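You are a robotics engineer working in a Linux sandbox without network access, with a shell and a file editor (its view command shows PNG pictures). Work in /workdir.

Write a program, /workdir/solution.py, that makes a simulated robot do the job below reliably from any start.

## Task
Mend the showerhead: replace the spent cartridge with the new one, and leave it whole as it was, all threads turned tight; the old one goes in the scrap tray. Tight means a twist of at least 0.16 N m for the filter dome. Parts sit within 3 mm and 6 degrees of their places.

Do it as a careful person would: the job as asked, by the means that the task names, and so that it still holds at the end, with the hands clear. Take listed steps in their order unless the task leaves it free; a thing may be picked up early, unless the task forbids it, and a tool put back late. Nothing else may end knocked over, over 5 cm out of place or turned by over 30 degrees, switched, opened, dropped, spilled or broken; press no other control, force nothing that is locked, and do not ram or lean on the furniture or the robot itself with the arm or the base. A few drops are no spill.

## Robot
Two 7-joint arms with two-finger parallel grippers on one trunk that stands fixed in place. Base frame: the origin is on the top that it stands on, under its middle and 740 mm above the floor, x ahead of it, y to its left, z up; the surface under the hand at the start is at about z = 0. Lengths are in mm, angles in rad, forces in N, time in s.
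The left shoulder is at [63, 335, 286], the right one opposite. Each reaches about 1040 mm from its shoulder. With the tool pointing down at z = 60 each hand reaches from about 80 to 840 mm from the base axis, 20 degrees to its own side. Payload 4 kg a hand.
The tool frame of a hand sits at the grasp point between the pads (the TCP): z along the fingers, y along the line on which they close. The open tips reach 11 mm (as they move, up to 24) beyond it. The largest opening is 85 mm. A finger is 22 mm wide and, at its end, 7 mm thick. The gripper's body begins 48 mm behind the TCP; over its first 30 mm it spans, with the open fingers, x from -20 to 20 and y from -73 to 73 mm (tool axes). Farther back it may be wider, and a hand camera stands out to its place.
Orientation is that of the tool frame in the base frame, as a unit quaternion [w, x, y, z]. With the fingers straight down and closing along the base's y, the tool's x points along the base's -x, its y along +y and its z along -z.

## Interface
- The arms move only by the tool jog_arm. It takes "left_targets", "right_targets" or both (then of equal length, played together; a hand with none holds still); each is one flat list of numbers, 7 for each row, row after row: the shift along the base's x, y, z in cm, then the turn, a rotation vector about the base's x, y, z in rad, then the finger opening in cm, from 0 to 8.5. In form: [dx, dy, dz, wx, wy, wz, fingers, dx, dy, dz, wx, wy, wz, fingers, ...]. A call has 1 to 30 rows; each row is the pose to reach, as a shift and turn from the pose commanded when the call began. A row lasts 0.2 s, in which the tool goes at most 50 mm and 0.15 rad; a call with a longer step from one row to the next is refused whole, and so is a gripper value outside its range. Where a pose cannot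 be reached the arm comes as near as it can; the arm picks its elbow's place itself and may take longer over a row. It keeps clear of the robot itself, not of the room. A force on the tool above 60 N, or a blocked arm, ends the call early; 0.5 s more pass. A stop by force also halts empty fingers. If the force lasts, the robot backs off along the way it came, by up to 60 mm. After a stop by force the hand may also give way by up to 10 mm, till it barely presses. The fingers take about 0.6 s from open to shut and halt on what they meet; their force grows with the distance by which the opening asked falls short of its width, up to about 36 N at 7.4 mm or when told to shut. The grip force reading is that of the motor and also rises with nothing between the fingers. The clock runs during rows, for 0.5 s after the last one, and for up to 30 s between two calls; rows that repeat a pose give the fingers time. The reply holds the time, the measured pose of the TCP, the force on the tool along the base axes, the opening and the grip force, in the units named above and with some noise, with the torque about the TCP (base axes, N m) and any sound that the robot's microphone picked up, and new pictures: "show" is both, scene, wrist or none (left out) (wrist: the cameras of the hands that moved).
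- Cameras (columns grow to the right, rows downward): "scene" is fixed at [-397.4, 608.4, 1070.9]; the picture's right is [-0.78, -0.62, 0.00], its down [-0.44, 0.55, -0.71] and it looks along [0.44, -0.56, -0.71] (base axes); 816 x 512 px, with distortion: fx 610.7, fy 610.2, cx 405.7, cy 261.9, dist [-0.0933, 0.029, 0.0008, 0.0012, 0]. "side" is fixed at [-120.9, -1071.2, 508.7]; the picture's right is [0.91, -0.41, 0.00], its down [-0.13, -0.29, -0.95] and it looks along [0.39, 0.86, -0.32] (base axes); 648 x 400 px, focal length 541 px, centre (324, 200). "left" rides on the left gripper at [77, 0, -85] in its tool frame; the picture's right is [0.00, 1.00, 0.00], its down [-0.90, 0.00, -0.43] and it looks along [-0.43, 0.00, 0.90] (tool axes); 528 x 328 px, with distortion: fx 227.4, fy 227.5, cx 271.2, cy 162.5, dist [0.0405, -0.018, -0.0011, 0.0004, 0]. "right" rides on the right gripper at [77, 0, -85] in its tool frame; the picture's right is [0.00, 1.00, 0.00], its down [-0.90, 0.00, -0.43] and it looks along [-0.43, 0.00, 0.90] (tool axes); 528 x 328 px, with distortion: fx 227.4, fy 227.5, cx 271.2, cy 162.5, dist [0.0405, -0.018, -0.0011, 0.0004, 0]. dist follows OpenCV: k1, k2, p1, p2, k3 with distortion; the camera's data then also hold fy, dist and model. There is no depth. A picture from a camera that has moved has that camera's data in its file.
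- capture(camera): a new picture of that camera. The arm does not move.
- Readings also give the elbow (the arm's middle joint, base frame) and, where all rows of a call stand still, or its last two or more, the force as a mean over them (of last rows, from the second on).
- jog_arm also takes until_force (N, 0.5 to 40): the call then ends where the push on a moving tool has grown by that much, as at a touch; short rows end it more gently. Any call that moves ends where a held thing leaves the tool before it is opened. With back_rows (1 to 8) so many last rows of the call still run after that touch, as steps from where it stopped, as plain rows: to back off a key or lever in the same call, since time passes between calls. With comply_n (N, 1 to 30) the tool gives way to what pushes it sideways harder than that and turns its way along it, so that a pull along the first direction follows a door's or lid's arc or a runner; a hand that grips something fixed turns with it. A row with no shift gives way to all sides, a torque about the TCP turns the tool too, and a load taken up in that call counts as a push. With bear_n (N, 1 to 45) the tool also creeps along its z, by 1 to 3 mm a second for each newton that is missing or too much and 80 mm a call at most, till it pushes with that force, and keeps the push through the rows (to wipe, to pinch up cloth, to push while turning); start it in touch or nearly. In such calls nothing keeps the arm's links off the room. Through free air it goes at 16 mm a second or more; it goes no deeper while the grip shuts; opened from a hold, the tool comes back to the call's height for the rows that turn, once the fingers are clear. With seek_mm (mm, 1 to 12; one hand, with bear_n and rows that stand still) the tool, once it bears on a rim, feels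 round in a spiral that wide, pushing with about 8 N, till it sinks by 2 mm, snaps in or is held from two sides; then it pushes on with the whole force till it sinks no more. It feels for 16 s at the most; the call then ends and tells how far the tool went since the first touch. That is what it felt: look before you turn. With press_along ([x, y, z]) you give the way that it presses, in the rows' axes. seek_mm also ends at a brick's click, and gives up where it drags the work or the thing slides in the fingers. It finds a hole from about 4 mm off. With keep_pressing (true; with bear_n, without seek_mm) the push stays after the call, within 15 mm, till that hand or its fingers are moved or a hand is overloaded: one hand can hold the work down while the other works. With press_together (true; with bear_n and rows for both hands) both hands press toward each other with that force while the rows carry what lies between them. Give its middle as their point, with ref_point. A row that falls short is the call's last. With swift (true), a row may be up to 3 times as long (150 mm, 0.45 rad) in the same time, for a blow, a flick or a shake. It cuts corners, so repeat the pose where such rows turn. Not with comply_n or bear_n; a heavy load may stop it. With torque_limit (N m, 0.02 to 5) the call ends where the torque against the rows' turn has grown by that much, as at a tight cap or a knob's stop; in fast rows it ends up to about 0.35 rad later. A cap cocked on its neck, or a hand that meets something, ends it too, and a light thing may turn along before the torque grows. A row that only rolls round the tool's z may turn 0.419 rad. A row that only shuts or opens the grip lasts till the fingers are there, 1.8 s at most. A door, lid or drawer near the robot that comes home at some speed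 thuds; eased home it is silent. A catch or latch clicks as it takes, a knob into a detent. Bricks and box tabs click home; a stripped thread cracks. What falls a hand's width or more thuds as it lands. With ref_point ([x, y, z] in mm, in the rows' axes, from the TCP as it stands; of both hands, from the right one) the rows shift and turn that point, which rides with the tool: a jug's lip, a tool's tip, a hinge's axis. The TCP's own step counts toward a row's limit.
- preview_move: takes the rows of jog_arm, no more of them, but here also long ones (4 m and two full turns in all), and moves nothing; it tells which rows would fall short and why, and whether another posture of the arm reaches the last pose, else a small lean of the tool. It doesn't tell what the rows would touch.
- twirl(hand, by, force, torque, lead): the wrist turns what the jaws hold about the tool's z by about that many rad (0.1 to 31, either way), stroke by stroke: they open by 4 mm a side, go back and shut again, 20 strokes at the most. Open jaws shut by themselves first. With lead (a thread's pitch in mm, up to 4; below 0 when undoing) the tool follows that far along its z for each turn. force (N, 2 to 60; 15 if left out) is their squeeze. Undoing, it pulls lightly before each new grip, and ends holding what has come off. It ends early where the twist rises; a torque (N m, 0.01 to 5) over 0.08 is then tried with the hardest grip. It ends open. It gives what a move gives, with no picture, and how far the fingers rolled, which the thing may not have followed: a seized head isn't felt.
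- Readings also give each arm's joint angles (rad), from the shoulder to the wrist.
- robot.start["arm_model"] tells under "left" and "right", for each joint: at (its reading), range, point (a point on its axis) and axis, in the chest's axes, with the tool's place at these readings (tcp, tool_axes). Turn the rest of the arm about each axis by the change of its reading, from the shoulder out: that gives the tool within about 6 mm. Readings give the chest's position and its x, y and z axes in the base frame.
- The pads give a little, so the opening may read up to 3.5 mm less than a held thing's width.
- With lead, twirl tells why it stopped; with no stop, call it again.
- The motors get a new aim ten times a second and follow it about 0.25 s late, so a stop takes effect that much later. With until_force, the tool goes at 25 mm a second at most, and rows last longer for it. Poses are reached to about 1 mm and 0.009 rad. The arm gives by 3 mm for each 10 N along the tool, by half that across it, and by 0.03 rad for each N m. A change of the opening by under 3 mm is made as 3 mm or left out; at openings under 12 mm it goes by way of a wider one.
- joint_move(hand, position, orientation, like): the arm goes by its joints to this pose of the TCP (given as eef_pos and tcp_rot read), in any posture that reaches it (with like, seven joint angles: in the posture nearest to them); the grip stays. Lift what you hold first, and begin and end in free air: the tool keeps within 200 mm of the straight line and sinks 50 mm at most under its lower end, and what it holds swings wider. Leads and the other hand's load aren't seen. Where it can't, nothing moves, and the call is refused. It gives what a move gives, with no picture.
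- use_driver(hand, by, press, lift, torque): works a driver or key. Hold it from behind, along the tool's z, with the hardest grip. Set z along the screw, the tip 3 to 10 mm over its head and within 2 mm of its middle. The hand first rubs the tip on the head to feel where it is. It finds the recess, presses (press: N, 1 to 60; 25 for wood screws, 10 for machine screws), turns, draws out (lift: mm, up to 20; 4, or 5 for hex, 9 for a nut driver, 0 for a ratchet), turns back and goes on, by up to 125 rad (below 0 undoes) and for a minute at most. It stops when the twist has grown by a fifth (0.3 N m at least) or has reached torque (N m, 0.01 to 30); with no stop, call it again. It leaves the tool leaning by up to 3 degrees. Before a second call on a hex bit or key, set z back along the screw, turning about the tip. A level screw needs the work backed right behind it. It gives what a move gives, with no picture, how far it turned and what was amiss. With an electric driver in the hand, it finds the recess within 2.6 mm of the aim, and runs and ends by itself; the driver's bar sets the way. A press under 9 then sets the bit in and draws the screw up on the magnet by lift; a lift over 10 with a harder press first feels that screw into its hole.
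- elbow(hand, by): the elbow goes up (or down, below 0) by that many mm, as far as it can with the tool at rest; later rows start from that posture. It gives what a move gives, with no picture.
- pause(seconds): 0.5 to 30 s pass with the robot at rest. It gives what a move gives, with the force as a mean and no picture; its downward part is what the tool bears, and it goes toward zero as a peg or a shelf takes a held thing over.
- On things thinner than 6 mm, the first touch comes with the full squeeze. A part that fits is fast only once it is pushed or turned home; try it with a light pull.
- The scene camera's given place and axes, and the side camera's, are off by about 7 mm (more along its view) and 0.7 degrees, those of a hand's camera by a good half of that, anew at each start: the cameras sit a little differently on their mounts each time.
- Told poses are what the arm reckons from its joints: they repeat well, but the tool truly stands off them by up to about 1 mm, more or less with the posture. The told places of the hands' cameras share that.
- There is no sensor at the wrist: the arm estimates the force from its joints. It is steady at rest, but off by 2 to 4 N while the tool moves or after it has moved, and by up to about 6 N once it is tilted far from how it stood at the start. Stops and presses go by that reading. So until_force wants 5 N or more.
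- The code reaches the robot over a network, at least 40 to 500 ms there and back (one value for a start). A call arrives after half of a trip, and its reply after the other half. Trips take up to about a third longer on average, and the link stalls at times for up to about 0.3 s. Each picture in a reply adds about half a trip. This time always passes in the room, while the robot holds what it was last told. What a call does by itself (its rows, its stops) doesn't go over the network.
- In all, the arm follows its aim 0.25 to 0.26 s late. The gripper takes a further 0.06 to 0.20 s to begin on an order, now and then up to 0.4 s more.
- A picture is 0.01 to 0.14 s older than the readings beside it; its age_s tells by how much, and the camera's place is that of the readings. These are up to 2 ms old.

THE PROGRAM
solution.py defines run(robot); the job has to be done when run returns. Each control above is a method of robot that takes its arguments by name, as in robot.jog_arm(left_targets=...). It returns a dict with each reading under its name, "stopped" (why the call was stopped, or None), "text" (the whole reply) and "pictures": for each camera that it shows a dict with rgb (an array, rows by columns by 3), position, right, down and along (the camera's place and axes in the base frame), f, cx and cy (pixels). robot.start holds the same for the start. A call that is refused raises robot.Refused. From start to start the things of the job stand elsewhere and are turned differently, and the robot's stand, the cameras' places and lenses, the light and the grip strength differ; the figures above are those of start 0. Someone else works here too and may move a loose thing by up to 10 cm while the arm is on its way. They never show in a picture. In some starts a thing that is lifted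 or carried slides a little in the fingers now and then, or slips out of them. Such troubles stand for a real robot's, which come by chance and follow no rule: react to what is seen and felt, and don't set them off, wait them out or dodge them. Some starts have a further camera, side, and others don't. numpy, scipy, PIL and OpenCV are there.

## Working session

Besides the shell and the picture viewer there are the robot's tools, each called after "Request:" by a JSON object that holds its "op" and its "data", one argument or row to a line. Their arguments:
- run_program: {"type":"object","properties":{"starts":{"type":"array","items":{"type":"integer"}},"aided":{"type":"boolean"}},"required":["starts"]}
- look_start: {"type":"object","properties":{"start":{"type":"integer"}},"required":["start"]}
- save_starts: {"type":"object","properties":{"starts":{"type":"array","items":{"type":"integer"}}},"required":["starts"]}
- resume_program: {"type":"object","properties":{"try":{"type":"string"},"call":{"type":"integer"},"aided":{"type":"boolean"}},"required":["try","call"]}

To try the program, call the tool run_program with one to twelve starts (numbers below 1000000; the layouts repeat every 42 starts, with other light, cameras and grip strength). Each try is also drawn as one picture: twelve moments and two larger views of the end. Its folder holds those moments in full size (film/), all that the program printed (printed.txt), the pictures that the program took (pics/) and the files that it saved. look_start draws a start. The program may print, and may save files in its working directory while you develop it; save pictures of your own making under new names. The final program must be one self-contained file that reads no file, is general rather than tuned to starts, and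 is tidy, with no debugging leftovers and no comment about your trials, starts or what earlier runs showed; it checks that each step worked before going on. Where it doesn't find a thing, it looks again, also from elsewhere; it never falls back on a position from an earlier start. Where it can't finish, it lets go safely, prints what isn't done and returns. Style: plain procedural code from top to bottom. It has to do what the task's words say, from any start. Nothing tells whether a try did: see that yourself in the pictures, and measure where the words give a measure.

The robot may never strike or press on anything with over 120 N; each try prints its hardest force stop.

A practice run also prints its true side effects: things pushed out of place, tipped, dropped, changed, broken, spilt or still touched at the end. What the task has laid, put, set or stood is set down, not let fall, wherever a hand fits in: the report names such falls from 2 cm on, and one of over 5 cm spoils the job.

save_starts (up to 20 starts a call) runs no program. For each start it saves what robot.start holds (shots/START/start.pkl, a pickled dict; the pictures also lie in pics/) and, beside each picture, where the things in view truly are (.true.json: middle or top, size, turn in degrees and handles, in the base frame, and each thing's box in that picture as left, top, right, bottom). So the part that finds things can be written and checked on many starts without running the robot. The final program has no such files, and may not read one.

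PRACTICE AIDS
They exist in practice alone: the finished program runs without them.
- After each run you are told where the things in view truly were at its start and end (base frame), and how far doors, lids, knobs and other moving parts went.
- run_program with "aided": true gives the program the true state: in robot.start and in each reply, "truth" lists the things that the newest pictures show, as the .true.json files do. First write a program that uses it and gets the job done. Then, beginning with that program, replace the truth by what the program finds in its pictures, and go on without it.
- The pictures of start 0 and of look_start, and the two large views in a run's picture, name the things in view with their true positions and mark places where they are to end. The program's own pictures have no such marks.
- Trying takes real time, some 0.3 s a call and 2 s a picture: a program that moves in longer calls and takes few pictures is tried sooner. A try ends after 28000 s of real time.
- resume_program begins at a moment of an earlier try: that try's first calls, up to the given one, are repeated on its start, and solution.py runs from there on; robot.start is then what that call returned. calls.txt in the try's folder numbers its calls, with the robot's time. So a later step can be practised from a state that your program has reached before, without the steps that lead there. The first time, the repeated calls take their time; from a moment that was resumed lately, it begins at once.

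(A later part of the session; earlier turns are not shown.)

```bash
cd /workdir && sed -n 960,1420p src/core.py
```

```text
def varied(choices):
    """The best few of some ranked stances, leaving out those that are much like a better one."""
    kept = []
    for _, stance in choices:
        if len(kept) < 12 and all(apart(stance, old) > 30 or abs(stance[3] - old[3]) > 0.4 for old in kept):
            kept.append(stance)
    return kept


def first_workable(hand, choices, rise):
    """The first of the ranked stances that the hand can come down to from `rise` above.

    A held part is carried over tall things only if no low way leads to any of them.
    """
    high_ways = []
    for stance in varied(choices):
        make_way_for(hand)
        path = route(hand, stance + rise * UP)
        if path is not None and previews_well({hand: [*path, stance]}):
            if not now.held or path[:, 2].max() < TALL - 50:
                return stance
            high_ways.append(stance)
    return high_ways[0] if high_ways else None


def span_for(name):
    """The opening with which the fingers come down round a thing."""
    return WIDE if name in now.askew else THINGS[name].girth + 22


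def hover_for(name, goal):
    """How far above its place at the goal a carried part clears everything there."""
    thing = THINGS[name]
    walls = {'body': thing.entry - thing.seat, 'tray': THINGS['tray'].height - TRAY_FLOOR, 'table': 0}
    return walls[goal] + thing.slide + 8


def hold_for(name, place, stance):
    """How a part at `place` sits in a hand that closes on it in `stance`, squared and centred by the jaws."""
    thing, axes = THINGS[name], attitude(stance)
    tilt = QUARTER if place[4] == NOSE_DOWN else place[4]  # a quarter turn lets it settle on its foot, too
    turn = axes.T @ tipped(stance[3], np.copysign(tilt, np.cos(place[3] - stance[3])))
    middle = (place[:3] - stance[:3]) @ axes * [1, 0, 1]
    return SimpleNamespace(name=name, lean=stance[4], tilt=tilt, leeway=thing.slide, middle=middle, axis=turn[:, 2],
                           rims=middle + drum(thing.radius, -thing.height / 2, thing.height / 2) @ turn.T)


def lowest_pinch(lean):
    """How near to a floor the pads can take hold without the fingertips touching it."""
    return 3 + 8 * np.cos(lean) + 11 * abs(np.sin(lean))


def grasps(hand, name, headings, lean):
    """Ranked stances for taking a thing where it is, and how far above them the hand looks first."""
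    thing, place = THINGS[name], place_of(name)
    along = thing.pinch if place[4] == 0 else max(min(thing.pinch, thing.height / 2), lowest_pinch(1))
    pinch = points_of(name, place, np.array([0, 0, along]))
    floor = THINGS['body'].height if name in now.stack else place[2] - half_height(name, place[4])
    pinch[2] = max(pinch[2], floor + lowest_pinch(lean))
    deepest = top_of(name) - PALM - 9
    if name != 'body' or 'dome' in now.stack:
        pinch[2] = max(pinch[2], deepest)
    elif deepest > pinch[2] and abs(lean) < 0.8:  # only a leaning hand gets at the collar past a tall load
        return [], 0
    stances = aimed(hand, [pinch], headings, lean, np.array([0, 0, fingertip(thing.girth) - 8]))
    rise = max(top_of(name) + 33 - stances[0, 2], 45)
    shape = hand_shape(span_for(name))
    return ranked(hand, stances, rise, shape, [name, 'body'] if name in now.stack else [name]), rise


def braces(name):
    """Ways for one hand to hold the body by its collar while the other pulls a part off it, the best first."""
    options = []
    bearings = [np.arctan2(*now.places[thing][[1, 0]]) for thing in ('tray', 'body')]
    for hand in HANDS:
        pulls = [take for lean in LEANS[:5] for take in grasps(other_than(hand), name, HEADINGS, lean)[0]]
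        blocks_tray = side(hand) * (bearings[0] - bearings[1]) > 0
        for lean in (0.85, 0.95, -0.9, -1.2) if pulls else ():
            holds, rise = grasps(hand, 'body', HEADINGS, lean)
            if holds:
                pulling, holding = (np.array([stance for _, stance in takes]) for takes in (pulls, holds))
                costs = crowding(other_than(hand), pulling, holding)
                costs += [[cost + 1.5 * blocks_tray] for cost, _ in pulls]
                options += [SimpleNamespace(cost=cost + column.min(), hand=hand, stance=stance, rise=rise,
                                            pull=pulling[column.argmin()])
                            for (cost, stance), column in zip(holds, costs.T) if np.isfinite(column.min())]
    return sorted(options, key=lambda option: option.cost)


def releases(hand, hold, pitch, targets, goal):
    """Ranked stances for putting a held part, pitched by so much, on a target (x, y, floor, cost)."""
    tilt = abs(hold.tilt - abs(pitch))
    middles = [resting(hold.name, target, target[2] + 0.5, tilt=tilt) for target in targets]
    stances = aimed(hand, middles, HEADINGS, hold.lean + pitch, hold.middle)
    shape = hand_shape(THINGS[hold.name].girth + 16, SimpleNamespace(rims=hold.rims, leeway=-1))
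    ignore = [hold.name, 'body'] if goal == 'body' else [hold.name]
    costs = np.repeat(np.array(targets)[:, 3], len(HEADINGS))
    if tilt and goal == 'table':  # lay it where a hand can lean toward its top, to stand it up
        axis = attitude(stances) @ hold.axis
        regrasps = np.c_[stances[:, :3], np.arctan2(axis[:, 1], axis[:, 0]), np.full(len(axis), 0.8)]
        cramped = least_height(regrasps, hand_shape(WIDE), 20, [hold.name]) > regrasps[:, 2]
        costs += 20 * (cramped | np.isinf([posture(each, regrasps)[1] for each in HANDS]).all(0))
    return ranked(hand, stances, hover_for(hold.name, goal), shape, ignore, costs)


def free_spots(name, taker):
    """Targets on the open table from which the hand `taker` can take a part again, the best first.

    A good spot is easy to reach, near the showerhead, and away from edges, later carries and the other arm.
    """
    spots = GROUND[::4, ::4].reshape(-1, 3)
    radius, body = THINGS[name].radius, now.places['body']
    spots = spots[on_map(now.to_edge, spots) > radius + 20]
    room = np.minimum(gaps(spots, obstacles([name])).min(1), on_map(now.to_unknown, spots)) - radius
    strain = np.max([posture(taker, np.c_[spots[:, :2], np.full(len(spots), z), azimuth(taker, spots),
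                                          np.zeros(len(spots))])[1] for z in (25, 140)], axis=0)
    lanes = [(*body[:2], *now.places[end][:2], 20, 0) for end in (NEW, 'tray') if end != name]
    ways = np.linspace(place_of(name)[:3], spots, 12)[2:]
    costs = (strain + apart(spots, body) / 90 + 6 * ramp(-room, -85, -25)
             + 3 * ramp(-on_map(now.to_edge, spots), -120, -40) + 4 * ramp(-side(taker) * spots[:, 1], 220, 320)
             + 4 * ramp(-on_map(now.to_unknown, ways).min(0), -70, -20)
             + 2 * (SPENT in now.stack and name != SPENT) * ramp(-apart(spots, body), -200, -150)
             + 1.5 * ramp(-gaps(spots, np.array(lanes)).min(1), -radius - 50, -radius)
             + sum(3 * ramp(-apart(spots, stance_of(hand)), -200, -130) for hand in now.parked - {taker}))
    costs[(room < 25) | (apart(spots, now.places['tray']) < 75)] = np.inf
    chosen = []
    for index in np.argsort(costs)[:np.isfinite(costs).sum()]:
        if len(chosen) < 60 and all(apart(spots[index], other) > 45 for other in chosen):
            chosen.append(np.r_[spots[index], costs[index]])
    return chosen


def targets_at(name, goal):
    if goal == 'body':
        return [np.r_[now.places['body'][:2], THINGS[name].seat, 0]]
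    if goal == 'tray':
        points = points_of('tray', now.places['tray'], box((0, -25, 25), (0,), (TRAY_FLOOR,)))
        return list(np.c_[points, (0, 0.5, 0.5)])
    taker = now.worker
    if name == SPENT:
        taker = min(HANDS, key=lambda hand: abs(apart(now.places['tray'], now.shoulder[hand]) - 400))
    return free_spots(name, taker)


def leads_on(hand, name, grasp, pitch, goal, other_at=None):
    """Whether a part that is taken with this grasp can be carried to the goal, past the other arm."""
    hold = hold_for(name, place_of(name), grasp)
    start = grasp + hover_for(name, 'body' if name in now.stack else 'table') * UP
    targets = targets_at(name, goal)
    puts = varied(targets and releases(hand, hold, pitch, targets, goal))
    return any(route(hand, put + hover_for(name, goal) * UP, other_at, start, hold) is not None for put in puts[:6])


def styles(name, goal):
    """The ways to take and turn a part, as (hands, headings, lean, pitch, cost)."""
    heading, tilt = place_of(name)[3:]
    hands = [hand for hand in HANDS if hand != now.holder]
    if goal == 'body' or (name in now.stack and name not in now.askew and not now.holder):
        return [([now.worker], HEADINGS, 0, 0, 0)] if tilt == 0 else []
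    if tilt == 0:
        return [(hands, HEADINGS, lean, 0, 0) for lean in LEANS]
    ways = [(hands, [heading, heading + np.pi], lean, 0, 0 if goal == 'tray' else 50) for lean in LEANS]
    for lean in (0.45, 0.6, 0.8):
        ways.append((hands, [heading] if tilt < 2 else HEADINGS, lean, -QUARTER, 0))
        ways.append((hands, [heading + np.pi] if tilt < 2 else HEADINGS, lean - QUARTER, QUARTER, 0))
    return ways


def plan_move(name, goal):
    """A hand, a grasp and a pitch with which a part can be taken to the goal in one go, or None."""
    targets, moves = targets_at(name, goal), []
    for hands, headings, lean, pitch, cost in styles(name, goal) if targets else []:
        for hand in hands:
            takes, rise = grasps(hand, name, headings, lean)
            puts = takes and releases(hand, hold_for(name, place_of(name), takes[0][1]), pitch, targets, goal)
            if puts:
                moves.append((cost + takes[0][0] + puts[0][0] + 1.5 * (hand != now.worker),
                              hand, takes, rise, puts, pitch))
    for _, hand, takes, rise, puts, pitch in sorted(moves, key=lambda move: move[0])[:8]:
        grasp = first_workable(hand, takes, rise)
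        if grasp is None or not leads_on(hand, name, grasp, pitch, goal):
            continue
        if first_workable(hand, puts, hover_for(name, goal)) is not None:
            return SimpleNamespace(hand=hand, grasp=grasp, rise=rise, pitch=pitch, goal=goal)
    return None


# ---------------------------------------------------------------- finding things

def survey():
    """Look all round from a high spot for each hand; learn the cameras, the table and what is on it."""
    for hand in HANDS:
        now.visited |= apart(GROUND, stance_of(hand)) < 50
        rise_to(hand, HIGH)
    views = []
    for hand in HANDS:
        start = stance_of(hand)
        spot = np.r_[max(start[0] - 130, 270), start[1], HIGH, 0, 0]
        spot[3] = azimuth(hand, spot)
        now.visited |= apart(GROUND, spot) < 140
        roll = np.r_[0, 0, 0, np.copysign(2.1, start[3] - spot[3]), 0]
        glide(hand, [spot + roll])
        own = [snapshot(hand)]
        glide(hand, [spot])
        mind_elbow(hand)
        own.append(snapshot(hand))
        glide(hand, [spot - roll])
        own.append(snapshot(hand))
        now.tone[hand] = table_tone([view.picture for view in own])
        now.mount[hand] = pad_mount(own)
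        views += [develop(view) for view in own]
    for view in views:
        chart(view)
    for name in ('tray', 'body', NEW):
        value, place = recognise(views, name, True)
        now.places[name] = place if value >= 0.5 else resting(name, now.places.get('body', (200, 0)))
        if value < 0.5:
            lose(name)
    for view in views:
        chart(view)


def look_at(spot, distance, wanted, turn_round=False):
    """Bring a hand to this distance from a spot on the table and observe; None if neither hand gets there."""
    for hand in sorted(HANDS, key=lambda hand: hand in now.parked):
        stances = np.concatenate([aimed(hand, [(*spot[:2], 0)], HEADINGS, lean, np.array([0, 0, distance]))
                                  for lean in (0, -0.4, 0.4, -0.7)])
        alike = 4 * turn_round * (np.cos(stances[:, 3] - stance_of(hand)[3]) > 0)
        stance = first_workable(hand, ranked(hand, stances, 0, hand_shape(WIDE), costs=alike), 0)
        if stance is not None:
            now.opening[hand] = WIDE
            now.tried.append((hand, stance))
            travel(hand, stance)
            return observe(hand, wanted)
    return None


def shows_seated(view, name):
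    """Whether a view shows a part sitting squarely in the showerhead. Notes how far a cartridge stands proud."""
    thing, body = THINGS[name], now.places['body']
    face = np.array([circle(radius, thing.ring[1]) for radius in ((18.5, 19.3, 20) if name == 'cap' else (14,))])
    fits = []
    for proud in range(0, 33, 4) if name in (NEW, SPENT) else [0]:
        place = resting(name, body, thing.seat + proud)
        exact = pinpoint(view, name, place)
        if exact is not None and apart(exact, place) < 4.5:
            colour = sample(view.colour[thing.colour], project(view.camera, points_of(name, exact, face)))
            shows = shows_inlet(view, exact) if name == 'dome' else colour.max(0).mean()
            snug = abs(ring_misses(view.camera, name, exact, ring_edge(view, name, exact, 2))) < 0.7
            if shows > 0.4 and (name in now.stack or snug.mean() > 0.75):
                fits.append((snug.sum() - 4 * apart(exact, place), proud))
    if fits:
        now.proud[name] = max(fits)[1] if max(fits)[1] > 4 else 0
    return bool(fits)


def may_sit(name):
    """Whether the showerhead is ready to take this part."""
    return now.stack == {SPENT: [], NEW: [], 'cap': now.stack[:1], 'dome': now.stack[:2]}.get(name)


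def spotted(name, spots, distance):
    """Look for a lost thing from above these spots. Tells whether it was seen, on the table or in its seat."""
    for index, spot in enumerate(spot for spot in spots if on_map(now.to_wall, spot) > 0):
        view = look_at(spot, distance, name, turn_round=index > 0)
        if view and name in now.lost and may_sit(name) and 'body' in view.seen and shows_seated(view, name):
            now.stack.append(name)
            now.lost.remove(name)
        if name not in now.lost:
            return True
    return False


def search(name):
    """Look for a lost thing from above where it last was, then farther round, then closely at what was like it.

    A part that was over the showerhead and shows nowhere near it is first felt for on top of it.
    """
    last = now.places[name][:3] * [1, 1, 0]
    now.hunches = []
    if spotted(name, [last, last], 210) or spotted(name, last + circle(180, 0, 4), 260):
        return
    if may_sit(name) and apart(last, now.places['body']) < 80 and now.felt_for.count(name) < 3:
        now.felt_for.append(name)
        count_askew(name)
    elif not spotted(name, last + circle(400, 0, 8), 260):
        now.hunches.sort(key=lambda hunch: -hunch[0])
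        if not spotted(name, [place for _, place in now.hunches[:4]], max(top_of(name) + 40, 90)):
            raise Impasse(f'the {name} is nowhere to be seen')


def inspect():
    """Look down on the showerhead, to make sure of its place and of the loose part on top of it."""
    view = look_at(now.places['body'], 210, 'body')
    if view is None or 'body' not in view.seen:
        lose('body')
        return
    now.in_doubt = False
    if now.stack and not now.askew and now.still_to_undo <= 0 and not shows_seated(view, now.stack[-1]):
        lose(now.stack[-1])


# ---------------------------------------------------------------- taking and putting

def close_on(hand, name):
    set_fingers(hand, THINGS[name].girth - 9)
    excess = width(hand) - THINGS[name].girth
    if excess < -4 or (excess > 4 and name not in now.askew):
        if name in now.askew or name not in now.stack:
            refute(name)
        raise Mishap(f'the fingers did not close on the {name}')


def come_down(hand, stance, name):
    """Lower the open hand round a thing, in two stages so that the second mends the first."""
    if any(glide(hand, [stage], step=5, touch=10) for stage in (stance + 12 * UP, stance)) and name not in now.askew:
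        raise Mishap(f'the hand met something on its way down to the {name}')


def look_before(name, hand, stance, rise):
    """Hover over a planned stance and look. Returns the stance corrected, or None if it is to be planned anew."""
    anchor = 'body' if name in now.stack else name
    planned = place_of(name).copy()
    travel(hand, stance + rise * UP)
    view = observe(hand, anchor)
    if anchor not in view.seen:
        lose(anchor)
        return None
    if name in now.stack and name not in now.askew and not shows_seated(view, name):
        lose(name)
        return None
    change = place_of(name) - planned
    if np.linalg.norm(change[:3]) > 8 or change[4] or abs(wrapped(change[3])) * planned[4] > 0.25:
        return None
    return stance + np.r_[change[:3], 0, 0]


def close_round(name, hand, grasp, rise):
    """Look, come down and close on a thing. Returns its place, or None if the grasp is to be planned anew."""
    anchor = 'body' if name in now.stack else name
    now.opening[hand] = span_for(name)
    grasp = look_before(name, hand, grasp, rise)
    if grasp is None:
        return None
    place = place_of(name).copy()
    now.tried.append((hand, grasp))
    come_down(hand, grasp, name)
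    alarm = f'the {name} is no longer between the fingers'
    if now.troubles.count(alarm) < 3:  # if the close view keeps failing, the width of the grip decides alone
        if anchor not in observe(hand).seen or apart(place_of(name), place) > 7:
            raise Mishap(alarm)
    close_on(hand, name)
    return place


def take(name, move):
    """Carry out a planned grasp. Tells whether the part is in the hand; if not, it is to be planned anew."""
    hand = move.hand
    place = close_round(name, hand, move.grasp, move.rise)
    if place is None:
        return False
    start = stance_of(hand)
    now.held = hold_for(name, place, start)
    now.held.hand, now.held.pitch = hand, move.pitch
    if name not in now.stack:
        glide(hand, [start + hover_for(name, 'table') * UP], step=12)
        return True
    clear = start + (hover_for(name, 'body') - now.proud.get(name, 0)) * UP
    play = 8 if name in now.askew else 3.5  # gripping a part that lies askew nudges the body
    unstack(name)
    if not now.holder:
        lift_off(start, play)
    glide(hand, [clear], step=4 if now.holder else 20)
    return True


def lift_off(start, play):
    """Begin to lift the gripped part off the showerhead, making sure that the body stays put within `play`."""
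    hand, name, body = now.held.hand, now.held.name, now.places['body']
    for rise in (12, 20, 28):
        glide(hand, [start + rise * UP], step=6)
        exact = pinpoint(develop(snapshot(hand)), 'body', body)
        if exact is None or apart(exact, body) > play:
            feel_down(hand, start, 2)
            now.held = None
            now.stack.append(name)
            now.stuck.add(name)
            raise Mishap(f'the body came up with the {name}')
    now.places['body'] = exact


def plan_brace(name, goal):
    """The best of the braces that both hands can take up, and from which the part can be carried off; or None."""
    for brace in braces(name)[:30]:
        hand, puller = brace.hand, other_than(brace.hand)
        make_way_for(hand)
        lead, follow = route(hand, brace.stance + brace.rise * UP), route(puller, brace.pull + 70 * UP, brace.stance)
        if lead is None or follow is None:
            continue
        if (previews_well({hand: [*lead, brace.stance], puller: [*follow, brace.pull]})
                and any(leads_on(puller, name, brace.pull, 0, end, brace.stance) for end in (goal, 'table'))):
            return brace
    return None


def hold_body(name, goal):
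    """Grip the body's collar with one hand, so that the other can pull a part off. Tells whether there was a way."""
    brace = plan_brace(name, goal)
    if brace:
        now.tried.append((brace.hand, brace.stance))
        now.opening[brace.hand] = span_for('body')
        travel(brace.hand, brace.stance + brace.rise * UP)
        come_down(brace.hand, brace.stance, 'body')
        close_on(brace.hand, 'body')
        now.holder = brace.hand
    return brace is not None


def release_body():
    if now.holder:
        hand = now.holder
        set_fingers(hand, span_for('body'))
        now.holder = None
        make_way_for(hand)
        rise_to(hand, 170)


def let_go():
    """Open the fingers and rise clear of the part."""
    hand, name, middle = now.held.hand, now.held.name, held_place()
    stance, tilt = stance_of(hand), abs(now.held.tilt - abs(now.held.pitch))
    axis = attitude(stance) @ now.held.axis
    heading = np.arctan2(axis[1], axis[0]) if tilt else 0
    now.places[name] = resting(name, middle, TRAY_FLOOR * in_tray(middle), heading, tilt)
    now.held = None
    set_fingers(hand, width(hand) + 16)
    glide(hand, [np.r_[stance[:2], max(top_of(name) + 33, stance[2] + 45), stance[3:]]], step=20)
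    set_fingers(hand, WIDE)


def carry_over(goal):
    """Carry the held part over its goal, looking again on arrival; returns the stance that puts it there."""
    hand, name = now.held.hand, now.held.name
    rise = hover_for(name, goal)
    for _ in range(4):
        targets = targets_at(name, goal)
        release = first_workable(hand, targets and releases(hand, now.held, now.held.pitch, targets, goal), rise)
        if release is None:
            break
        before = now.places.get(goal, release).copy()
        travel(hand, release + rise * UP)
        view = observe(hand, goal)
        if goal in now.lost or (goal == 'body' and goal not in view.seen):
            break
        shift = now.places.get(goal, release)[:2] - before[:2]
        floor = least_height(release[None], hand_shape(width(hand), now.held), 2, [goal] if goal == 'body' else [])
        if floor[0] < release[2] + now.held.leeway + 2 and np.linalg.norm(shift) < 8:
            now.tried.append((hand, release))
            return release + np.r_[shift, 0, 0, 0]
    raise Mishap(f'found no way to put the {name} on the {goal}')
```

```bash
cd /workdir && sed -n 1420,1865p src/core.py
```

```text
    raise Mishap(f'found no way to put the {name} on the {goal}')


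def set_down(goal):
    """Stand the held part on the table or in the tray."""
    hand, name = now.held.hand, now.held.name
    release = carry_over(goal)
    if not feel_down(hand, release, 30):
        raise Mishap(f'the {name} did not come to rest')
    if stance_of(hand)[2] > release[2] + now.held.leeway + 2:
        raise Mishap(f'the {name} came down on something')
    let_go()
    if name not in observe(hand, name).seen:
        lose(name)


def insert():
    """Lower the held part into its seat in the showerhead, feeling for the way in if it catches."""
    hand, name = now.held.hand, now.held.name
    release, depth = carry_over('body'), THINGS[name].entry - THINGS[name].seat

    def short():
        return stance_of(hand)[2] - release[2]

    for above in (depth + 12, depth + 4):
        if glide(hand, [release + above * UP], step=4, touch=6):
            break
    exact = pinpoint(develop(snapshot(hand)), 'body', now.places['body'])
    if exact is None or apart(exact, now.places['body']) > 2.5:
        raise Mishap('the body is no longer under the hand')
    if not feel_down(hand, release, 7):
        raise Mishap(f'the {name} finds no seat')
    if name == NEW:
        stand_still(hand, 12, bear_n=14)
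    if short() > (3 if name == 'cap' else depth - 8):
        stand_still(hand, 3, bear_n=14 if name == NEW else 8, seek_mm=5)
    if short() > depth - 3:
        raise Mishap(f'the {name} does not go into its seat')
    now.stack.append(name)
    let_go()
    view = observe(hand, 'body')
    if 'body' not in view.seen or not shows_seated(view, name):
        raise Mishap(f'the {name} is not seen to sit in its seat')


def once_opened(plan, *arguments):
    """Plan for the spent cartridge as if the parts above it were off already."""
    stack, now.stack = now.stack, [SPENT]
    try:
        return plan(SPENT, *arguments)
    finally:
        now.stack = stack


def awkwardness():
    """How hard it is for the hands to do what is left to do on the showerhead where it stands."""
    cost = min(turning_room(hand)[2] for hand in HANDS)
    if np.isfinite(cost) and SPENT in now.stack:
        options = once_opened(braces)
        cost += options[0].cost + 8 / len(options) if options else np.inf
    return cost


def room_after(shift):
    """The room round the showerhead once it is slid by so much; 0 if something is in the way."""
    line = now.places['body'][:3] + np.outer(np.linspace(0, 1, 12), shift)
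    room = np.minimum(gaps(line, obstacles(['body'])).min(1), on_map(now.to_edge, line)) - THINGS['body'].radius
    return room[-1] if room[1:].min() >= min(room[0], 8) else 0


def slide_body(shift):
    """Slide the showerhead along the table. Tells whether a hand had a way to do so."""
    slide = np.outer(np.linspace(0, 1, 8), np.r_[shift, 0, 0])
    for lean, hand in [(lean, hand) for lean in (0, -0.4, 0.4, -0.8, 0.8) for hand in HANDS]:
        takes, rise = grasps(hand, 'body', HEADINGS, lean)
        takes = [(cost, stance) for cost, stance in takes
                 if np.isfinite(posture(hand, np.r_[stance + slide, stance + slide + rise * UP])[1]).all()
                 and (least_height(stance + slide, hand_shape(span_for('body')), 4, ['body']) <= stance[2]).all()]
        grasp = first_workable(hand, takes, rise)
        if grasp is not None:
            if close_round('body', hand, grasp, rise) is not None:
                glide(hand, [stance_of(hand) + slide[-1]], step=8)
                now.places['body'] = now.places['body'] + slide[-1]
                set_fingers(hand, span_for('body'))
                rise_to(hand, grasp[2] + rise)
            return True
    return False


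def shift_body():
    """Slide the showerhead a little way, to where the hands have more room."""
    home, options = now.places['body'].copy(), []
    now.cramped.append(home.copy())
    for shift in np.concatenate([circle(distance, 0, 12 + distance // 10) for distance in (45, 90, 150, 220)]):
        room = room_after(shift)
        if room > 12 and apart(home[:3] + shift, now.cramped).min() > 35:
            now.places['body'] = home + np.r_[shift, 0, 0]
            options.append((min(awkwardness(), 50) + np.linalg.norm(shift) / 40 + 3 * ramp(-room, -80, -12), shift))
            now.places['body'] = home
    options.sort(key=lambda option: option[0])
    if len(now.cramped) >= 10 or not any(slide_body(shift) for _, shift in options):
        raise Impasse('the hands have no room to work on the showerhead')


def slide_back():
    """Slide the mended showerhead back to where it stood before it was shifted, or close to there."""
    way = now.cramped[0][:3] - now.places['body'][:3]
    shifts = [way, *(way + circle(25, 0, 8))]
    if not any(room_after(shift) > 0 and slide_body(shift) for shift in shifts):
        print('Not done: there is no way to slide the showerhead back to where it stood.')
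        now.cramped.clear()
    now.in_doubt = True


def make_room():
    """Before the showerhead is opened, see that the hands have room for all the work on it."""
    for hand in HANDS:
        park(hand)
    if np.isfinite(awkwardness()) and once_opened(plan_brace, 'tray'):
        now.secured.add('body')
    else:
        shift_body()


def press_home():
    """Push the new cartridge down with the shut fingertips, until its height shows it seated."""
    choose_worker()
    hand = now.worker
    stance = first_workable(hand, *grasps(hand, NEW, HEADINGS, 0))
    if stance is None:
        shift_body()
        return
    now.opening[hand] = WIDE
    stance = look_before(NEW, hand, stance, 50)
    if stance is None:
        return
    home = np.r_[stance[:2], THINGS[NEW].seat + THINGS[NEW].height + fingertip(0), stance[3:]]
    set_fingers(hand, 0)
    if not feel_down(hand, home, 5):
        raise Mishap('the new cartridge is not under the fingertips')
    for push in (25, 45, 45):
        stand_still(hand, 12, bear_n=push)
        if abs(stance_of(hand)[2] - home[2]) <= 2:
            now.secured.add(NEW)
            now.proud.pop(NEW, 0)
            act('jog_arm', **rows_to(hand, stance_of(hand) + np.outer([15, 30, 45], UP)))
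            return
    count_askew(NEW)
    raise Mishap('the new cartridge does not go home')


def bring(name, goal):
    """Make one move of a part toward its goal: 'table', 'tray' or 'body'."""
    if name == 'dome' and name in now.stack and (now.still_to_undo > 0 or name in now.stuck):
        unscrew()
    choose_worker()
    fast = name in now.stack and name not in now.askew and (name == SPENT or name in now.stuck)
    move = None
    if not fast or hold_body(name, goal):
        move = plan_move(name, goal) or (plan_move(name, 'table') if goal != 'table' else None)
    if move and take(name, move):
        if move.goal == 'body':
            insert()
        else:
            set_down(move.goal)
    release_body()
    if move is None and (name in now.stack or apart(now.places[name], now.places['body']) < 150):
        shift_body()
    elif move is None:
        lose(name)
        raise Mishap(f'no hand can take the {name} where it is')


# ---------------------------------------------------------------- the dome's thread

def turning_room(hand):
    """The middle stance and half the angle of the widest clear turn of a hand round the dome, and its cost."""
    body = now.places['body']
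    rolls = np.arange(-2.4, 2.41, 0.1)
    stances = np.array([(*body[:2], 135 - PALM, azimuth(hand, body) + roll, 0) for roll in rolls])
    strain = np.maximum(posture(hand, stances)[1], posture(hand, stances + 90 * UP)[1])
    clear = np.isfinite(strain) & (least_height(stances, hand_shape(76), 8, ['body']) < stances[:, 2])
    halves = np.minimum(ndimage.distance_transform_edt(np.r_[0, clear, 0])[1:-1] - 1, 15) * 0.1
    costs = np.where(halves >= 0.2, strain + 2 / np.maximum(halves, 0.1), np.inf)
    best = costs.argmin()
    return stances[best], halves[best], costs[best]


def choose_worker():
    """Settle on the hand that works upright over the showerhead, and measure its camera's mount."""
    if now.worker is None or np.isinf(turning_room(now.worker)[2]):
        now.worker = min(HANDS, key=lambda hand: turning_room(hand)[2])
    hand = now.worker
    if hand in now.measured and np.isfinite(turning_room(hand)[2]):
        return
    views = []
    for share, rise in ((0, 80), (-1, 80), (1, 80), (0, 170)):
        middle, half, cost = turning_room(hand)
        if np.isinf(cost):
            shift_body()
            raise Mishap('no hand could stand upright over the showerhead')
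        stance = middle + [0, 0, rise, share * half, 0]
        if share or rise == 80 or np.isfinite(posture(hand, stance[None])[1][0]):
            make_way_for(hand)
            now.opening[hand] = WIDE
            travel(hand, stance)
            views.append(observe(hand, 'body'))
            if 'body' not in views[-1].seen:
                raise Mishap('the body is not where it was')
    rings = [('body', 0)] + [('dome', 52)] * (now.tight_top is None)
    if not fit_mount(views, rings):
        raise Mishap('the views of the body do not agree')
    now.measured.add(hand)


def straddle():
    """Bring the open working hand over the dome; returns the headings between which it can turn there."""
    choose_worker()
    hand = now.worker
    make_way_for(hand)
    middle, half, _ = turning_room(hand)
    now.opening[hand] = 76
    travel(hand, middle + 80 * UP)
    if 'body' not in observe(hand, 'body').seen or apart(now.places['body'], middle) > 8:
        raise Mishap('the body is not where it was')
    middle[:2] = now.places['body'][:2]
    ends = []
    for sign in (-1, 1):
        for turn in np.arange(half, -half, -0.3):
            end = middle + [0, 0, 0, sign * turn, 0]
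            if previews_well({hand: [end + 80 * UP, end]}):
                ends.append(end[3])
                break
    if len(ends) < 2 or ends[1] - ends[0] < 0.3:
        shift_body()
        raise Mishap('there was no room to turn the dome')
    return ends


def roll_to(hand, heading, rate, **options):
    """Turn the hand about its own axis; returns why it stopped early, if it did."""
    turn = heading - stance_of(hand)[3]
    count = min(int(abs(turn) / rate) + 1, 30)
    rows = [[0, 0, 0, 0, 0, turn * row / count, now.opening[hand] / 10] for row in range(1, count + 1)]
    return act('jog_arm', **{hand + '_targets': np.ravel(rows).tolist()}, **options)


def grip_dome(heading):
    """Rest the palm on the dome with this heading and close on it; returns the height of its top."""
    hand = now.worker
    mind_elbow(hand)
    roll_to(hand, heading, 0.4)
    over = np.r_[now.places['body'][:2], 135 - PALM, heading, 0]
    if stance_of(hand)[2] > over[2] + 30:
        come_down(hand, over + 18 * UP, 'dome')
    if not feel_down(hand, over, 5):
        raise Mishap('the dome is not under the palm')
    top = stance_of(hand)[2] + PALM
    close_on(hand, 'dome')
    return top


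def ungrip_dome():
    """Open the fingers and lift the palm, far enough to take up the give of the pressed arm."""
    hand = now.worker
    now.places['body'][:2] = stance_of(hand)[:2]
    set_fingers(hand, 76)
    act('jog_arm', **rows_to(hand, stance_of(hand) + np.outer([10, 20], UP)))


def unscrew():
    """Turn the dome loose, stroke by stroke, pressing the body on the table meanwhile."""
    low, high = straddle()
    hand, press = now.worker, PRESS
    if 'dome' in now.stuck:
        now.stuck.remove('dome')
        now.still_to_undo = np.pi
    while now.still_to_undo > 0:
        top = grip_dome(low)
        if now.tight_top is None:
            now.tight_top = top
        by_height = (THREAD_RISE - (top - now.tight_top)) * 2 * np.pi / THREAD_PITCH
        if by_height > now.still_to_undo + 1:
            now.still_to_undo, press = by_height + 1, press + 8
            if press > 45:
                raise Impasse('the dome does not come loose')
        start = stance_of(hand)[3]
        stand_still(hand, 5, bear_n=press, keep_pressing=True)
        roll_to(hand, min(high, low + now.still_to_undo + 0.2), 0.15, bear_n=press)
        turned = stance_of(hand)[3] - start
        ungrip_dome()
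        if turned < 0.1:
            raise Mishap('the hand cannot turn the dome')
        now.still_to_undo -= turned


def twist_after(turn):
    """Press on the gripped dome and turn it on a little; returns the twist that then stays in the hand."""
    hand = now.worker
    roll_to(hand, stance_of(hand)[3] - turn, 0.03, bear_n=PRESS + 4, keep_pressing=True)
    act('pause', seconds=0.7)
    return now.reading[hand + '_moment'][2]


def try_seat(low):
    """Turn the gripped dome on by small steps, if it resists; counts the steps that leave a tight twist in it."""
    slack = twist_after(0)
    twists = np.array([twist_after(0.12) - slack])
    while (twists[-3:].max() > TIGHT / 2 and (twists > TIGHT).sum() < 4 and (twists > HARD_STOP).sum() < 2
           and len(twists) < 12 and stance_of(now.worker)[3] > low):
        twists = np.r_[twists, twist_after(0.08) - slack]
    return (twists > TIGHT).sum()


def tighten():
    """Screw the dome down to its seat and pull it tight, as its height and the twist show.

    The body slips on the table at about twice the wanted twist, so the thread cannot be overloaded.
    """
    low, high = straddle()
    hand, turned, stopped, proofs = now.worker, 0, False, 0
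    while turned < THREAD_TURN + 6:
        gap = grip_dome(high) - now.tight_top
        start = stance_of(hand)[3]
        if gap > THREAD_RISE + 2.5:
            stand_still(hand, 3, bear_n=8, seek_mm=4)
        stand_still(hand, 5, bear_n=PRESS, keep_pressing=True)
        if gap < (1.0 if stopped else 0.4):
            proofs += try_seat(low)
        if proofs >= 2:
            now.secured.add('dome')
            ungrip_dome()
            return
        now.still_to_undo = min(now.still_to_undo + high - low, THREAD_TURN + 1.5)
        stopped = roll_to(hand, low, 0.12, bear_n=PRESS, torque_limit=0.3 if gap < 1.6 else 0.45)
        turned += max(start - stance_of(hand)[3], 1)
        ungrip_dome()
    if gap < 2.5:
        raise Impasse('the dome does not come tight')
    count_askew('dome')
    raise Mishap('the dome does not take its thread')


# ---------------------------------------------------------------- the job

def recover():
    """After a mishap: put down what is held, open the fingers and rise."""
    for as_planned in (True, False):
        if now.held:
            hand = now.held.hand
            now.held.pitch *= as_planned
            try:
                clear = least_height(stance_of(hand)[None], hand_shape(width(hand), now.held), 2)[0] + 8
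                rise_to(hand, min(clear, stance_of(hand)[2] + 90))
                set_down('table')
            except Mishap as trouble:
                print(trouble)
    if now.held:
        hand, name = now.held.hand, now.held.name
        feel_down(hand, stance_of(hand) - held_place()[2] * UP, 0)
        let_go()
        lose(name)
    act('pause', seconds=1.5)
    for hand in HANDS:
        if hand not in now.parked and hand != now.holder:
            set_fingers(hand, max(width(hand), now.opening[hand]) + 20)
            rise_to(hand, 200)
    release_body()


def steps_left():
    """What is still to be done, in order, as (words, function, arguments)."""
    unopened = SPENT in now.stack
    steps = [] if 'body' in now.secured else [('make room round the showerhead', make_room, ())]
    steps += [(f'take the {name} off', bring, (name, 'table')) for name in reversed(now.stack)
              if name != SPENT and (unopened or name in now.askew)]
    if unopened or SPENT in now.lost or not in_tray(now.places[SPENT]):
        steps.append(('put the spent cartridge in the scrap tray', bring, (SPENT, 'tray')))
    finish = {NEW: ('press the new cartridge home', press_home, ()), 'dome': ('screw the dome tight', tighten, ())}
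    for name in WHOLE:
        if unopened or name in now.askew or name not in now.stack:
            steps.append((f'put the {name} on the showerhead', bring, (name, 'body')))
        if name in finish and name not in now.secured:
            steps.append(finish[name])
    if now.cramped and apart(now.cramped[0], now.places['body']) > 40:
        steps.append(('slide the showerhead back', slide_back, ()))
    return steps


def work():
    """Do whatever the state of things calls for next, until a last look at the tray shows the job done."""
    shaken = last_look = False
    for _ in range(120):
        try:
            if shaken:
                recover()
                shaken = False
            elif not now.places:
                survey()
            elif now.lost:
                search('body' if 'body' in now.lost else min(now.lost))
            elif now.in_doubt:
                inspect()
            elif steps_left():
                _, step, arguments = steps_left()[0]
                step(*arguments)
            elif not last_look:
                lose(SPENT)
                last_look = True
            else:
                return
        except Mishap as trouble:
            print(trouble)
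            shaken = now.in_doubt = True
            now.troubles.append(str(trouble))
            if now.troubles.count(str(trouble)) == 10:
                raise Impasse(trouble) from trouble
    raise Impasse('too many attempts have failed')


def run(robot):
    start = robot.start
    vars(now).update(
        robot=robot, reading=start, opening=dict.fromkeys(HANDS, WIDE), parked=set(),
        worker=None, holder=None, held=None, tone={}, mount={}, measured=set(),
        shoulder={hand: np.add(start['chest position'], start['arm_model'][hand]['point'][0]) * [1, 1, 0]
                  + [0, 0, start['chest position'][2]] for hand in HANDS},
        places={}, lost=set(), in_doubt=False, stack=[SPENT, 'cap', 'dome'],
        proud={}, askew=set(), stuck=set(), secured=set(), still_to_undo=THREAD_TURN + 1.5, tight_top=None,
        tried=[], refuted=[], hunches=[], cramped=[], felt_for=[], troubles=[],
        **{layer: np.zeros(GROUND.shape[:2], bool)
           for layer in ('table', 'open', 'visited', 'top', 'to_unknown', 'to_wall', 'to_edge')})
    try:
        work()
        print('The showerhead is mended.')
    except Impasse as trouble:
        print(f'Stopped: {trouble}. Not done: ' + '; '.join(words for words, _, _ in steps_left()))
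    try:
        recover()
        for hand in HANDS:
            park(hand)
    except Mishap as trouble:
        print(trouble)
```

```bash
cd /workdir && for r in 055_start358 055_start368; do echo == $r; ls runs/$r; cat runs/$r/printed.txt; ls runs/$r/pics | grep png | tr '\n' ' '; echo; done; cat sheet.py; cat src/tail.py; cat dev.sh; cat x_slip.py
```

```text
== 055_start358
calls.txt
film
film.png
pics
printed.txt
solution.py
the new cartridge slipped out of the fingers
the fingers did not close on the new cartridge
the fingers did not close on the new cartridge
the fingers did not close on the new cartridge
Stopped: the new cartridge is nowhere to be seen. Not done: put the new cartridge on the showerhead; press the new cartridge home; put the cap on the showerhead; put the dome on the showerhead; screw the dome tight
000_left.png 000_right.png 000_scene.png 000_side.png 006_left.png 009_left.png 011_left.png 014_right.png 018_right.png 020_right.png 038_left.png 042_left.png 048_left.png 050_left.png 053_left.png 123_left.png 127_left.png 130_left.png 132_left.png 134_left.png 140_left.png 145_left.png 150_left.png 153_left.png 156_left.png 158_left.png 160_left.png 165_left.png 170_left.png 187_left.png 191_left.png 197_left.png 201_left.png 206_left.png 225_left.png 228_left.png 241_left.png 244_left.png 248_left.png 251_left.png 255_left.png 258_left.png 262_left.png 266_left.png 269_left.png 278_left.png 281_left.png 285_left.png 289_left.png 292_left.png 295_left.png 298_left.png 302_left.png 305_left.png 314_left.png 317_left.png 321_left.png 324_left.png 328_left.png 332_left.png 335_left.png 339_left.png 342_left.png 351_left.png 354_left.png 358_left.png 362_left.png 365_left.png 369_left.png 373_left.png 377_left.png 381_left.png 386_left.png 390_left.png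 394_left.png 398_left.png 401_left.png 406_left.png 411_left.png 415_left.png 
== 055_start368
calls.txt
film
film.png
pics
printed.txt
solution.py
the spent cartridge slipped out of the fingers
no hand can take the spent cartridge where it is
no hand can take the spent cartridge where it is
no hand can take the spent cartridge where it is
no hand can take the spent cartridge where it is
no hand can take the spent cartridge where it is
no hand can take the spent cartridge where it is
no hand can take the spent cartridge where it is
no hand can take the spent cartridge where it is
no hand can take the spent cartridge where it is
no hand can take the spent cartridge where it is
Stopped: no hand can take the spent cartridge where it is. Not done: put the spent cartridge in the scrap tray; put the new cartridge on the showerhead; press the new cartridge home; put the cap on the showerhead; put the dome on the showerhead; screw the dome tight; slide the showerhead back
000_left.png 000_right.png 000_scene.png 000_side.png 006_left.png 009_left.png 011_left.png 014_right.png 016_right.png 019_right.png 038_right.png 040_right.png 043_right.png 045_right.png 047_right.png 158_right.png 162_right.png 165_right.png 167_right.png 169_right.png 173_right.png 179_right.png 184_right.png 188_right.png 191_right.png 193_right.png 195_right.png 199_right.png 205_right.png 224_right.png 227_right.png 248_left.png 252_left.png 262_right.png 266_right.png 274_right.png 277_right.png 291_right.png 294_right.png 302_right.png 305_right.png 310_right.png 313_right.png 317_right.png 324_right.png 328_right.png 332_right.png 339_right.png 342_right.png 349_right.png 353_right.png 361_right.png 365_right.png 372_right.png 376_right.png 383_right.png 386_right.png 
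import sys
from PIL import Image, ImageDraw
def sheet(paths,out,cols,w,labels=None):
    ims=[Image.open(p).convert('RGB') for p in paths]
    h=max(int(i.height*w/i.width) for i in ims)
    rows=(len(ims)+cols-1)//cols
    S=Image.new('RGB',(cols*w,rows*h))
    for k,i in enumerate(ims):
        i=i.resize((w,int(i.height*w/i.width)),Image.LANCZOS)
        ImageDraw.Draw(i).text((4,4),labels[k] if labels else paths[k][-30:],fill=(255,255,0))
        S.paste(i,((k%cols)*w,(k//cols)*h))
    S.save(out)
if __name__=='__main__':
    sheet(sys.argv[4:],sys.argv[1],int(sys.argv[2]),int(sys.argv[3]))


# ================================================================ development logging only
import pickle as _pk, time as _time, traceback as _tb
np.set_printoptions(suppress=True, precision=2, linewidth=200)
_LOG=[]; _F=None; _LIMIT=1300
_TN={'showerhead body':'body','new cartridge':NEW,'filter dome':'dome','strainer cap':'cap','spent cartridge':SPENT,'scrap tray':'tray'}
def _log(*a):
    global _F
    if _F is None: _F=open('log.txt','w')
    print(f"[{now.reading['time_s']:6.1f}]",*a,file=_F,flush=True)
_print=print; _SAID=set()
def print(*a,**k):
    if 'file' in k: return _print(*a,**k)
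    _log('PRINT',*a); m=' '.join(map(str,a))
    if m not in _SAID: _SAID.add(m); _print(m[:110])
def _copy_now():
    return _pk.loads(_pk.dumps({k:getattr(now,k,None) for k in ('places','lost','stack','held','mount','tone','worker','shoulder','opening','proud','stuck','tried','refuted','holder','askew','secured','still_to_undo','cramped')}))
def _eo(hand):
    b=azimuth(hand,wrists(stance_of(hand))); return round((now.reading[hand+'_elbow']-now.shoulder[hand])@[-np.sin(b),np.cos(b),0])
_act0=act
def act(control,**k):
    if now.reading['time_s']>_LIMIT: raise RuntimeError('dev time limit')
    try: return _act0(control,**k)
    finally:
        r=now.reading; h=k.get('hand') or ('left' if 'left_targets' in k else 'right' if 'right_targets' in k else now.worker or 'left')
        n=len(k.get(h+'_targets',[]))//7
        ex=[l for l in r['text'].split('\n') if not l.startswith(('left_','right_','time_s','chest','head pan','stopped','stops so far')) and 'joints allow' not in l]
        _log(' ',control[:4],h[0],n,{a:b for a,b in k.items() if a not in('hand','position','orientation','like') and 'targets' not in a} or '',stance_of(h),'w',r[h+'_gripper_width'],'F',r[h+'_ft_force'],'Mz',r[h+'_moment'][2],'e',_eo(h),'FLIP' if r[h+'_joint angles'][5]<0 else '','WOUND' if abs(r[h+'_joint angles'][2])>1.6 else '',(r['stopped'] or '')[:70],*[e[:130] for e in ex])
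def snapshot(hand):
    r=now.robot.capture(camera=hand)
    v=SimpleNamespace(hand=hand, picture=r['pictures'][hand], tool=tool_pose(hand), opening=width(hand))
    now._truth={_TN[t['name']]:t for t in r.get('truth',[]) if t['name'] in _TN}
    _LOG.append(dict(view=dict(vars(v)),truth=now._truth,state=_copy_now(),time=now.reading['time_s']))
    return v
def _errs(names):
    o=[]
    for n in names:
        p=place_of(n); t=now._truth.get(n)
        o.append(f"{n}{p.round(1).tolist()}"+(f" err{(p[:2]-t['centre'][:2]).round(1).tolist()} tilt{t['tilt']}" if t else ''))
    return ' '.join(o)
_obs0=observe
def observe(hand,wanted=None):
    t=_time.process_time(); v=_obs0(hand,wanted); _LOG[-1]['wanted']=wanted
    _log(f'OBS#{len(_LOG)-1}',hand[0],wanted,_errs(sorted(v.seen)),'lost',now.lost or '','stack',now.stack,f'{_time.process_time()-t:.1f}s')
    return v
def _trace(name,show=lambda r:r):
    f=globals()[name]
    def g(*a,**k):
        _log('>',name,*[x for x in a if isinstance(x,(str,float))]); t=_time.process_time()
        r=f(*a,**k); _log('<',name,show(r),f'{_time.process_time()-t:.1f}s'); return r
    globals()[name]=g
for _n in ('plan_move','take','insert','set_down','search','recover','unscrew','tighten','straddle','park','hold_body','plan_brace','make_room','release_body','inspect','count_askew','lose','press_home','shows_seated','shift_body','twist_after'): _trace(_n)
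_trace('fit_mount',lambda r:(r,now.mount[now.worker][:3],np.degrees(now.mount[now.worker][3:]),now.places['body']))
_trace('pad_mount'); _trace('survey',lambda r:({n:p.round(1).tolist() for n,p in now.places.items()},now.lost))
_prev0=previews_well
def previews_well(paths):
    class _R:
        Refused=now.robot.Refused
        def preview_move(self,**k):
            self.text='refused'; r=robot.preview_move(**k); self.text=r['text']; return r
    robot=now.robot; now.robot=spy=_R()
    try: r=_prev0(paths)
    finally: now.robot=robot
    if not r: _log('  preview failed',{h:p[-1].round(2).tolist() for h,p in paths.items()},spy.text[:260].replace('\n',' | '))
    return r
_run0=run
def run(robot):
    try: _run0(robot)
    except Exception: _log(_tb.format_exc()); raise
    finally:
        for l in _LOG: l['view']['picture']=dict(l['view']['picture'],rgb=cv2.imencode('.png',l['view']['picture']['rgb'])[1])
        _pk.dump(dict(log=_LOG,maps={k:getattr(now,k,None) for k in('table','open','to_unknown','to_wall','to_edge','top','visited')}),open('log.pkl','wb'))
cat src/core.py src/tail.py $1 > solution.py

# ---- development probe: let parts fall in mid-carry, as real slips do, to practise the recoveries
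_LIMIT=2200
_CH={}
_act1=act
def act(control,**k):
    held=now.held
    if not _CH:
        seed=int(abs(now.robot.start['left_eef_pos'][0]*10+now.robot.start['right_eef_pos'][1]*10+now.robot.start['pictures']['left']['f']*1000))
        _CH.update(rng=np.random.default_rng(seed),left=3,hold=None)
    rng=_CH['rng']; fire=False
    if held and control=='jog_arm' and held.hand+'_targets' in k and len(k)==1:
        if _CH['hold'] is not held:
            _CH.update(hold=held,way=0,at=(rng.uniform(22,90) if rng.random()<0.4 else rng.uniform(90,400)) if _CH['left'] and rng.random()<0.55 else 1e9)
        rows=np.array(k[held.hand+'_targets']).reshape(-1,7)
        way=_CH['way']+np.cumsum(np.linalg.norm(np.diff(np.r_[np.zeros((1,3)),rows[:,:3]],axis=0),axis=1))*10
        _CH['way']=way[-1]
        if way[-1]>_CH['at']:
            i=int(np.argmax(way>_CH['at'])); rows=np.r_[rows,rows[-1:],rows[-1:]][:i+3]; rows[i:,6]=(THINGS[held.name].girth+5)/10
            k={held.hand+'_targets':rows.ravel().tolist()}; fire=True; _CH['left']-=1
    r=_act1(control,**k)
    if fire:
        now.opening[held.hand]=THINGS[held.name].girth+5
        now.places[held.name]=resting(held.name,held_place()); now.held=None; lose(held.name)
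        raise Mishap(f'CHAOS {held.name[:5]} {_CH["at"]:.0f}')
    return r
```

```bash
cd /workdir && P=runs/055_start358/pics && python3 sheet.py v/a.png 3 528 $P/000_scene.png $P/225_left.png $P/228_left.png $P/241_left.png $P/244_left.png $P/248_left.png $P/251_left.png $P/255_left.png $P/258_left.png $P/262_left.png $P/266_left.png $P/269_left.png; sed -n 222,245p runs/055_start358/calls.txt | cut -c1-220
```

```text
222 389.6 s capture
223 392.0 s elbow
224 392.2 s preview_move
225 395.1 s jog_arm
226 395.4 s capture
227 397.0 s preview_move
228 397.6 s preview_move
229 398.8 s jog_arm
230 399.0 s capture
231 401.6 s jog_arm
232 402.9 s jog_arm
233 403.1 s capture
234 405.0 s jog_arm
235 407.2 s pause
236 408.9 s jog_arm
237 409.1 s preview_move
238 411.1 s jog_arm
239 411.3 s preview_move
240 413.4 s jog_arm
241 413.6 s capture
242 414.4 s preview_move
243 417.7 s jog_arm
244 417.9 s capture
245 420.4 s elbow
```

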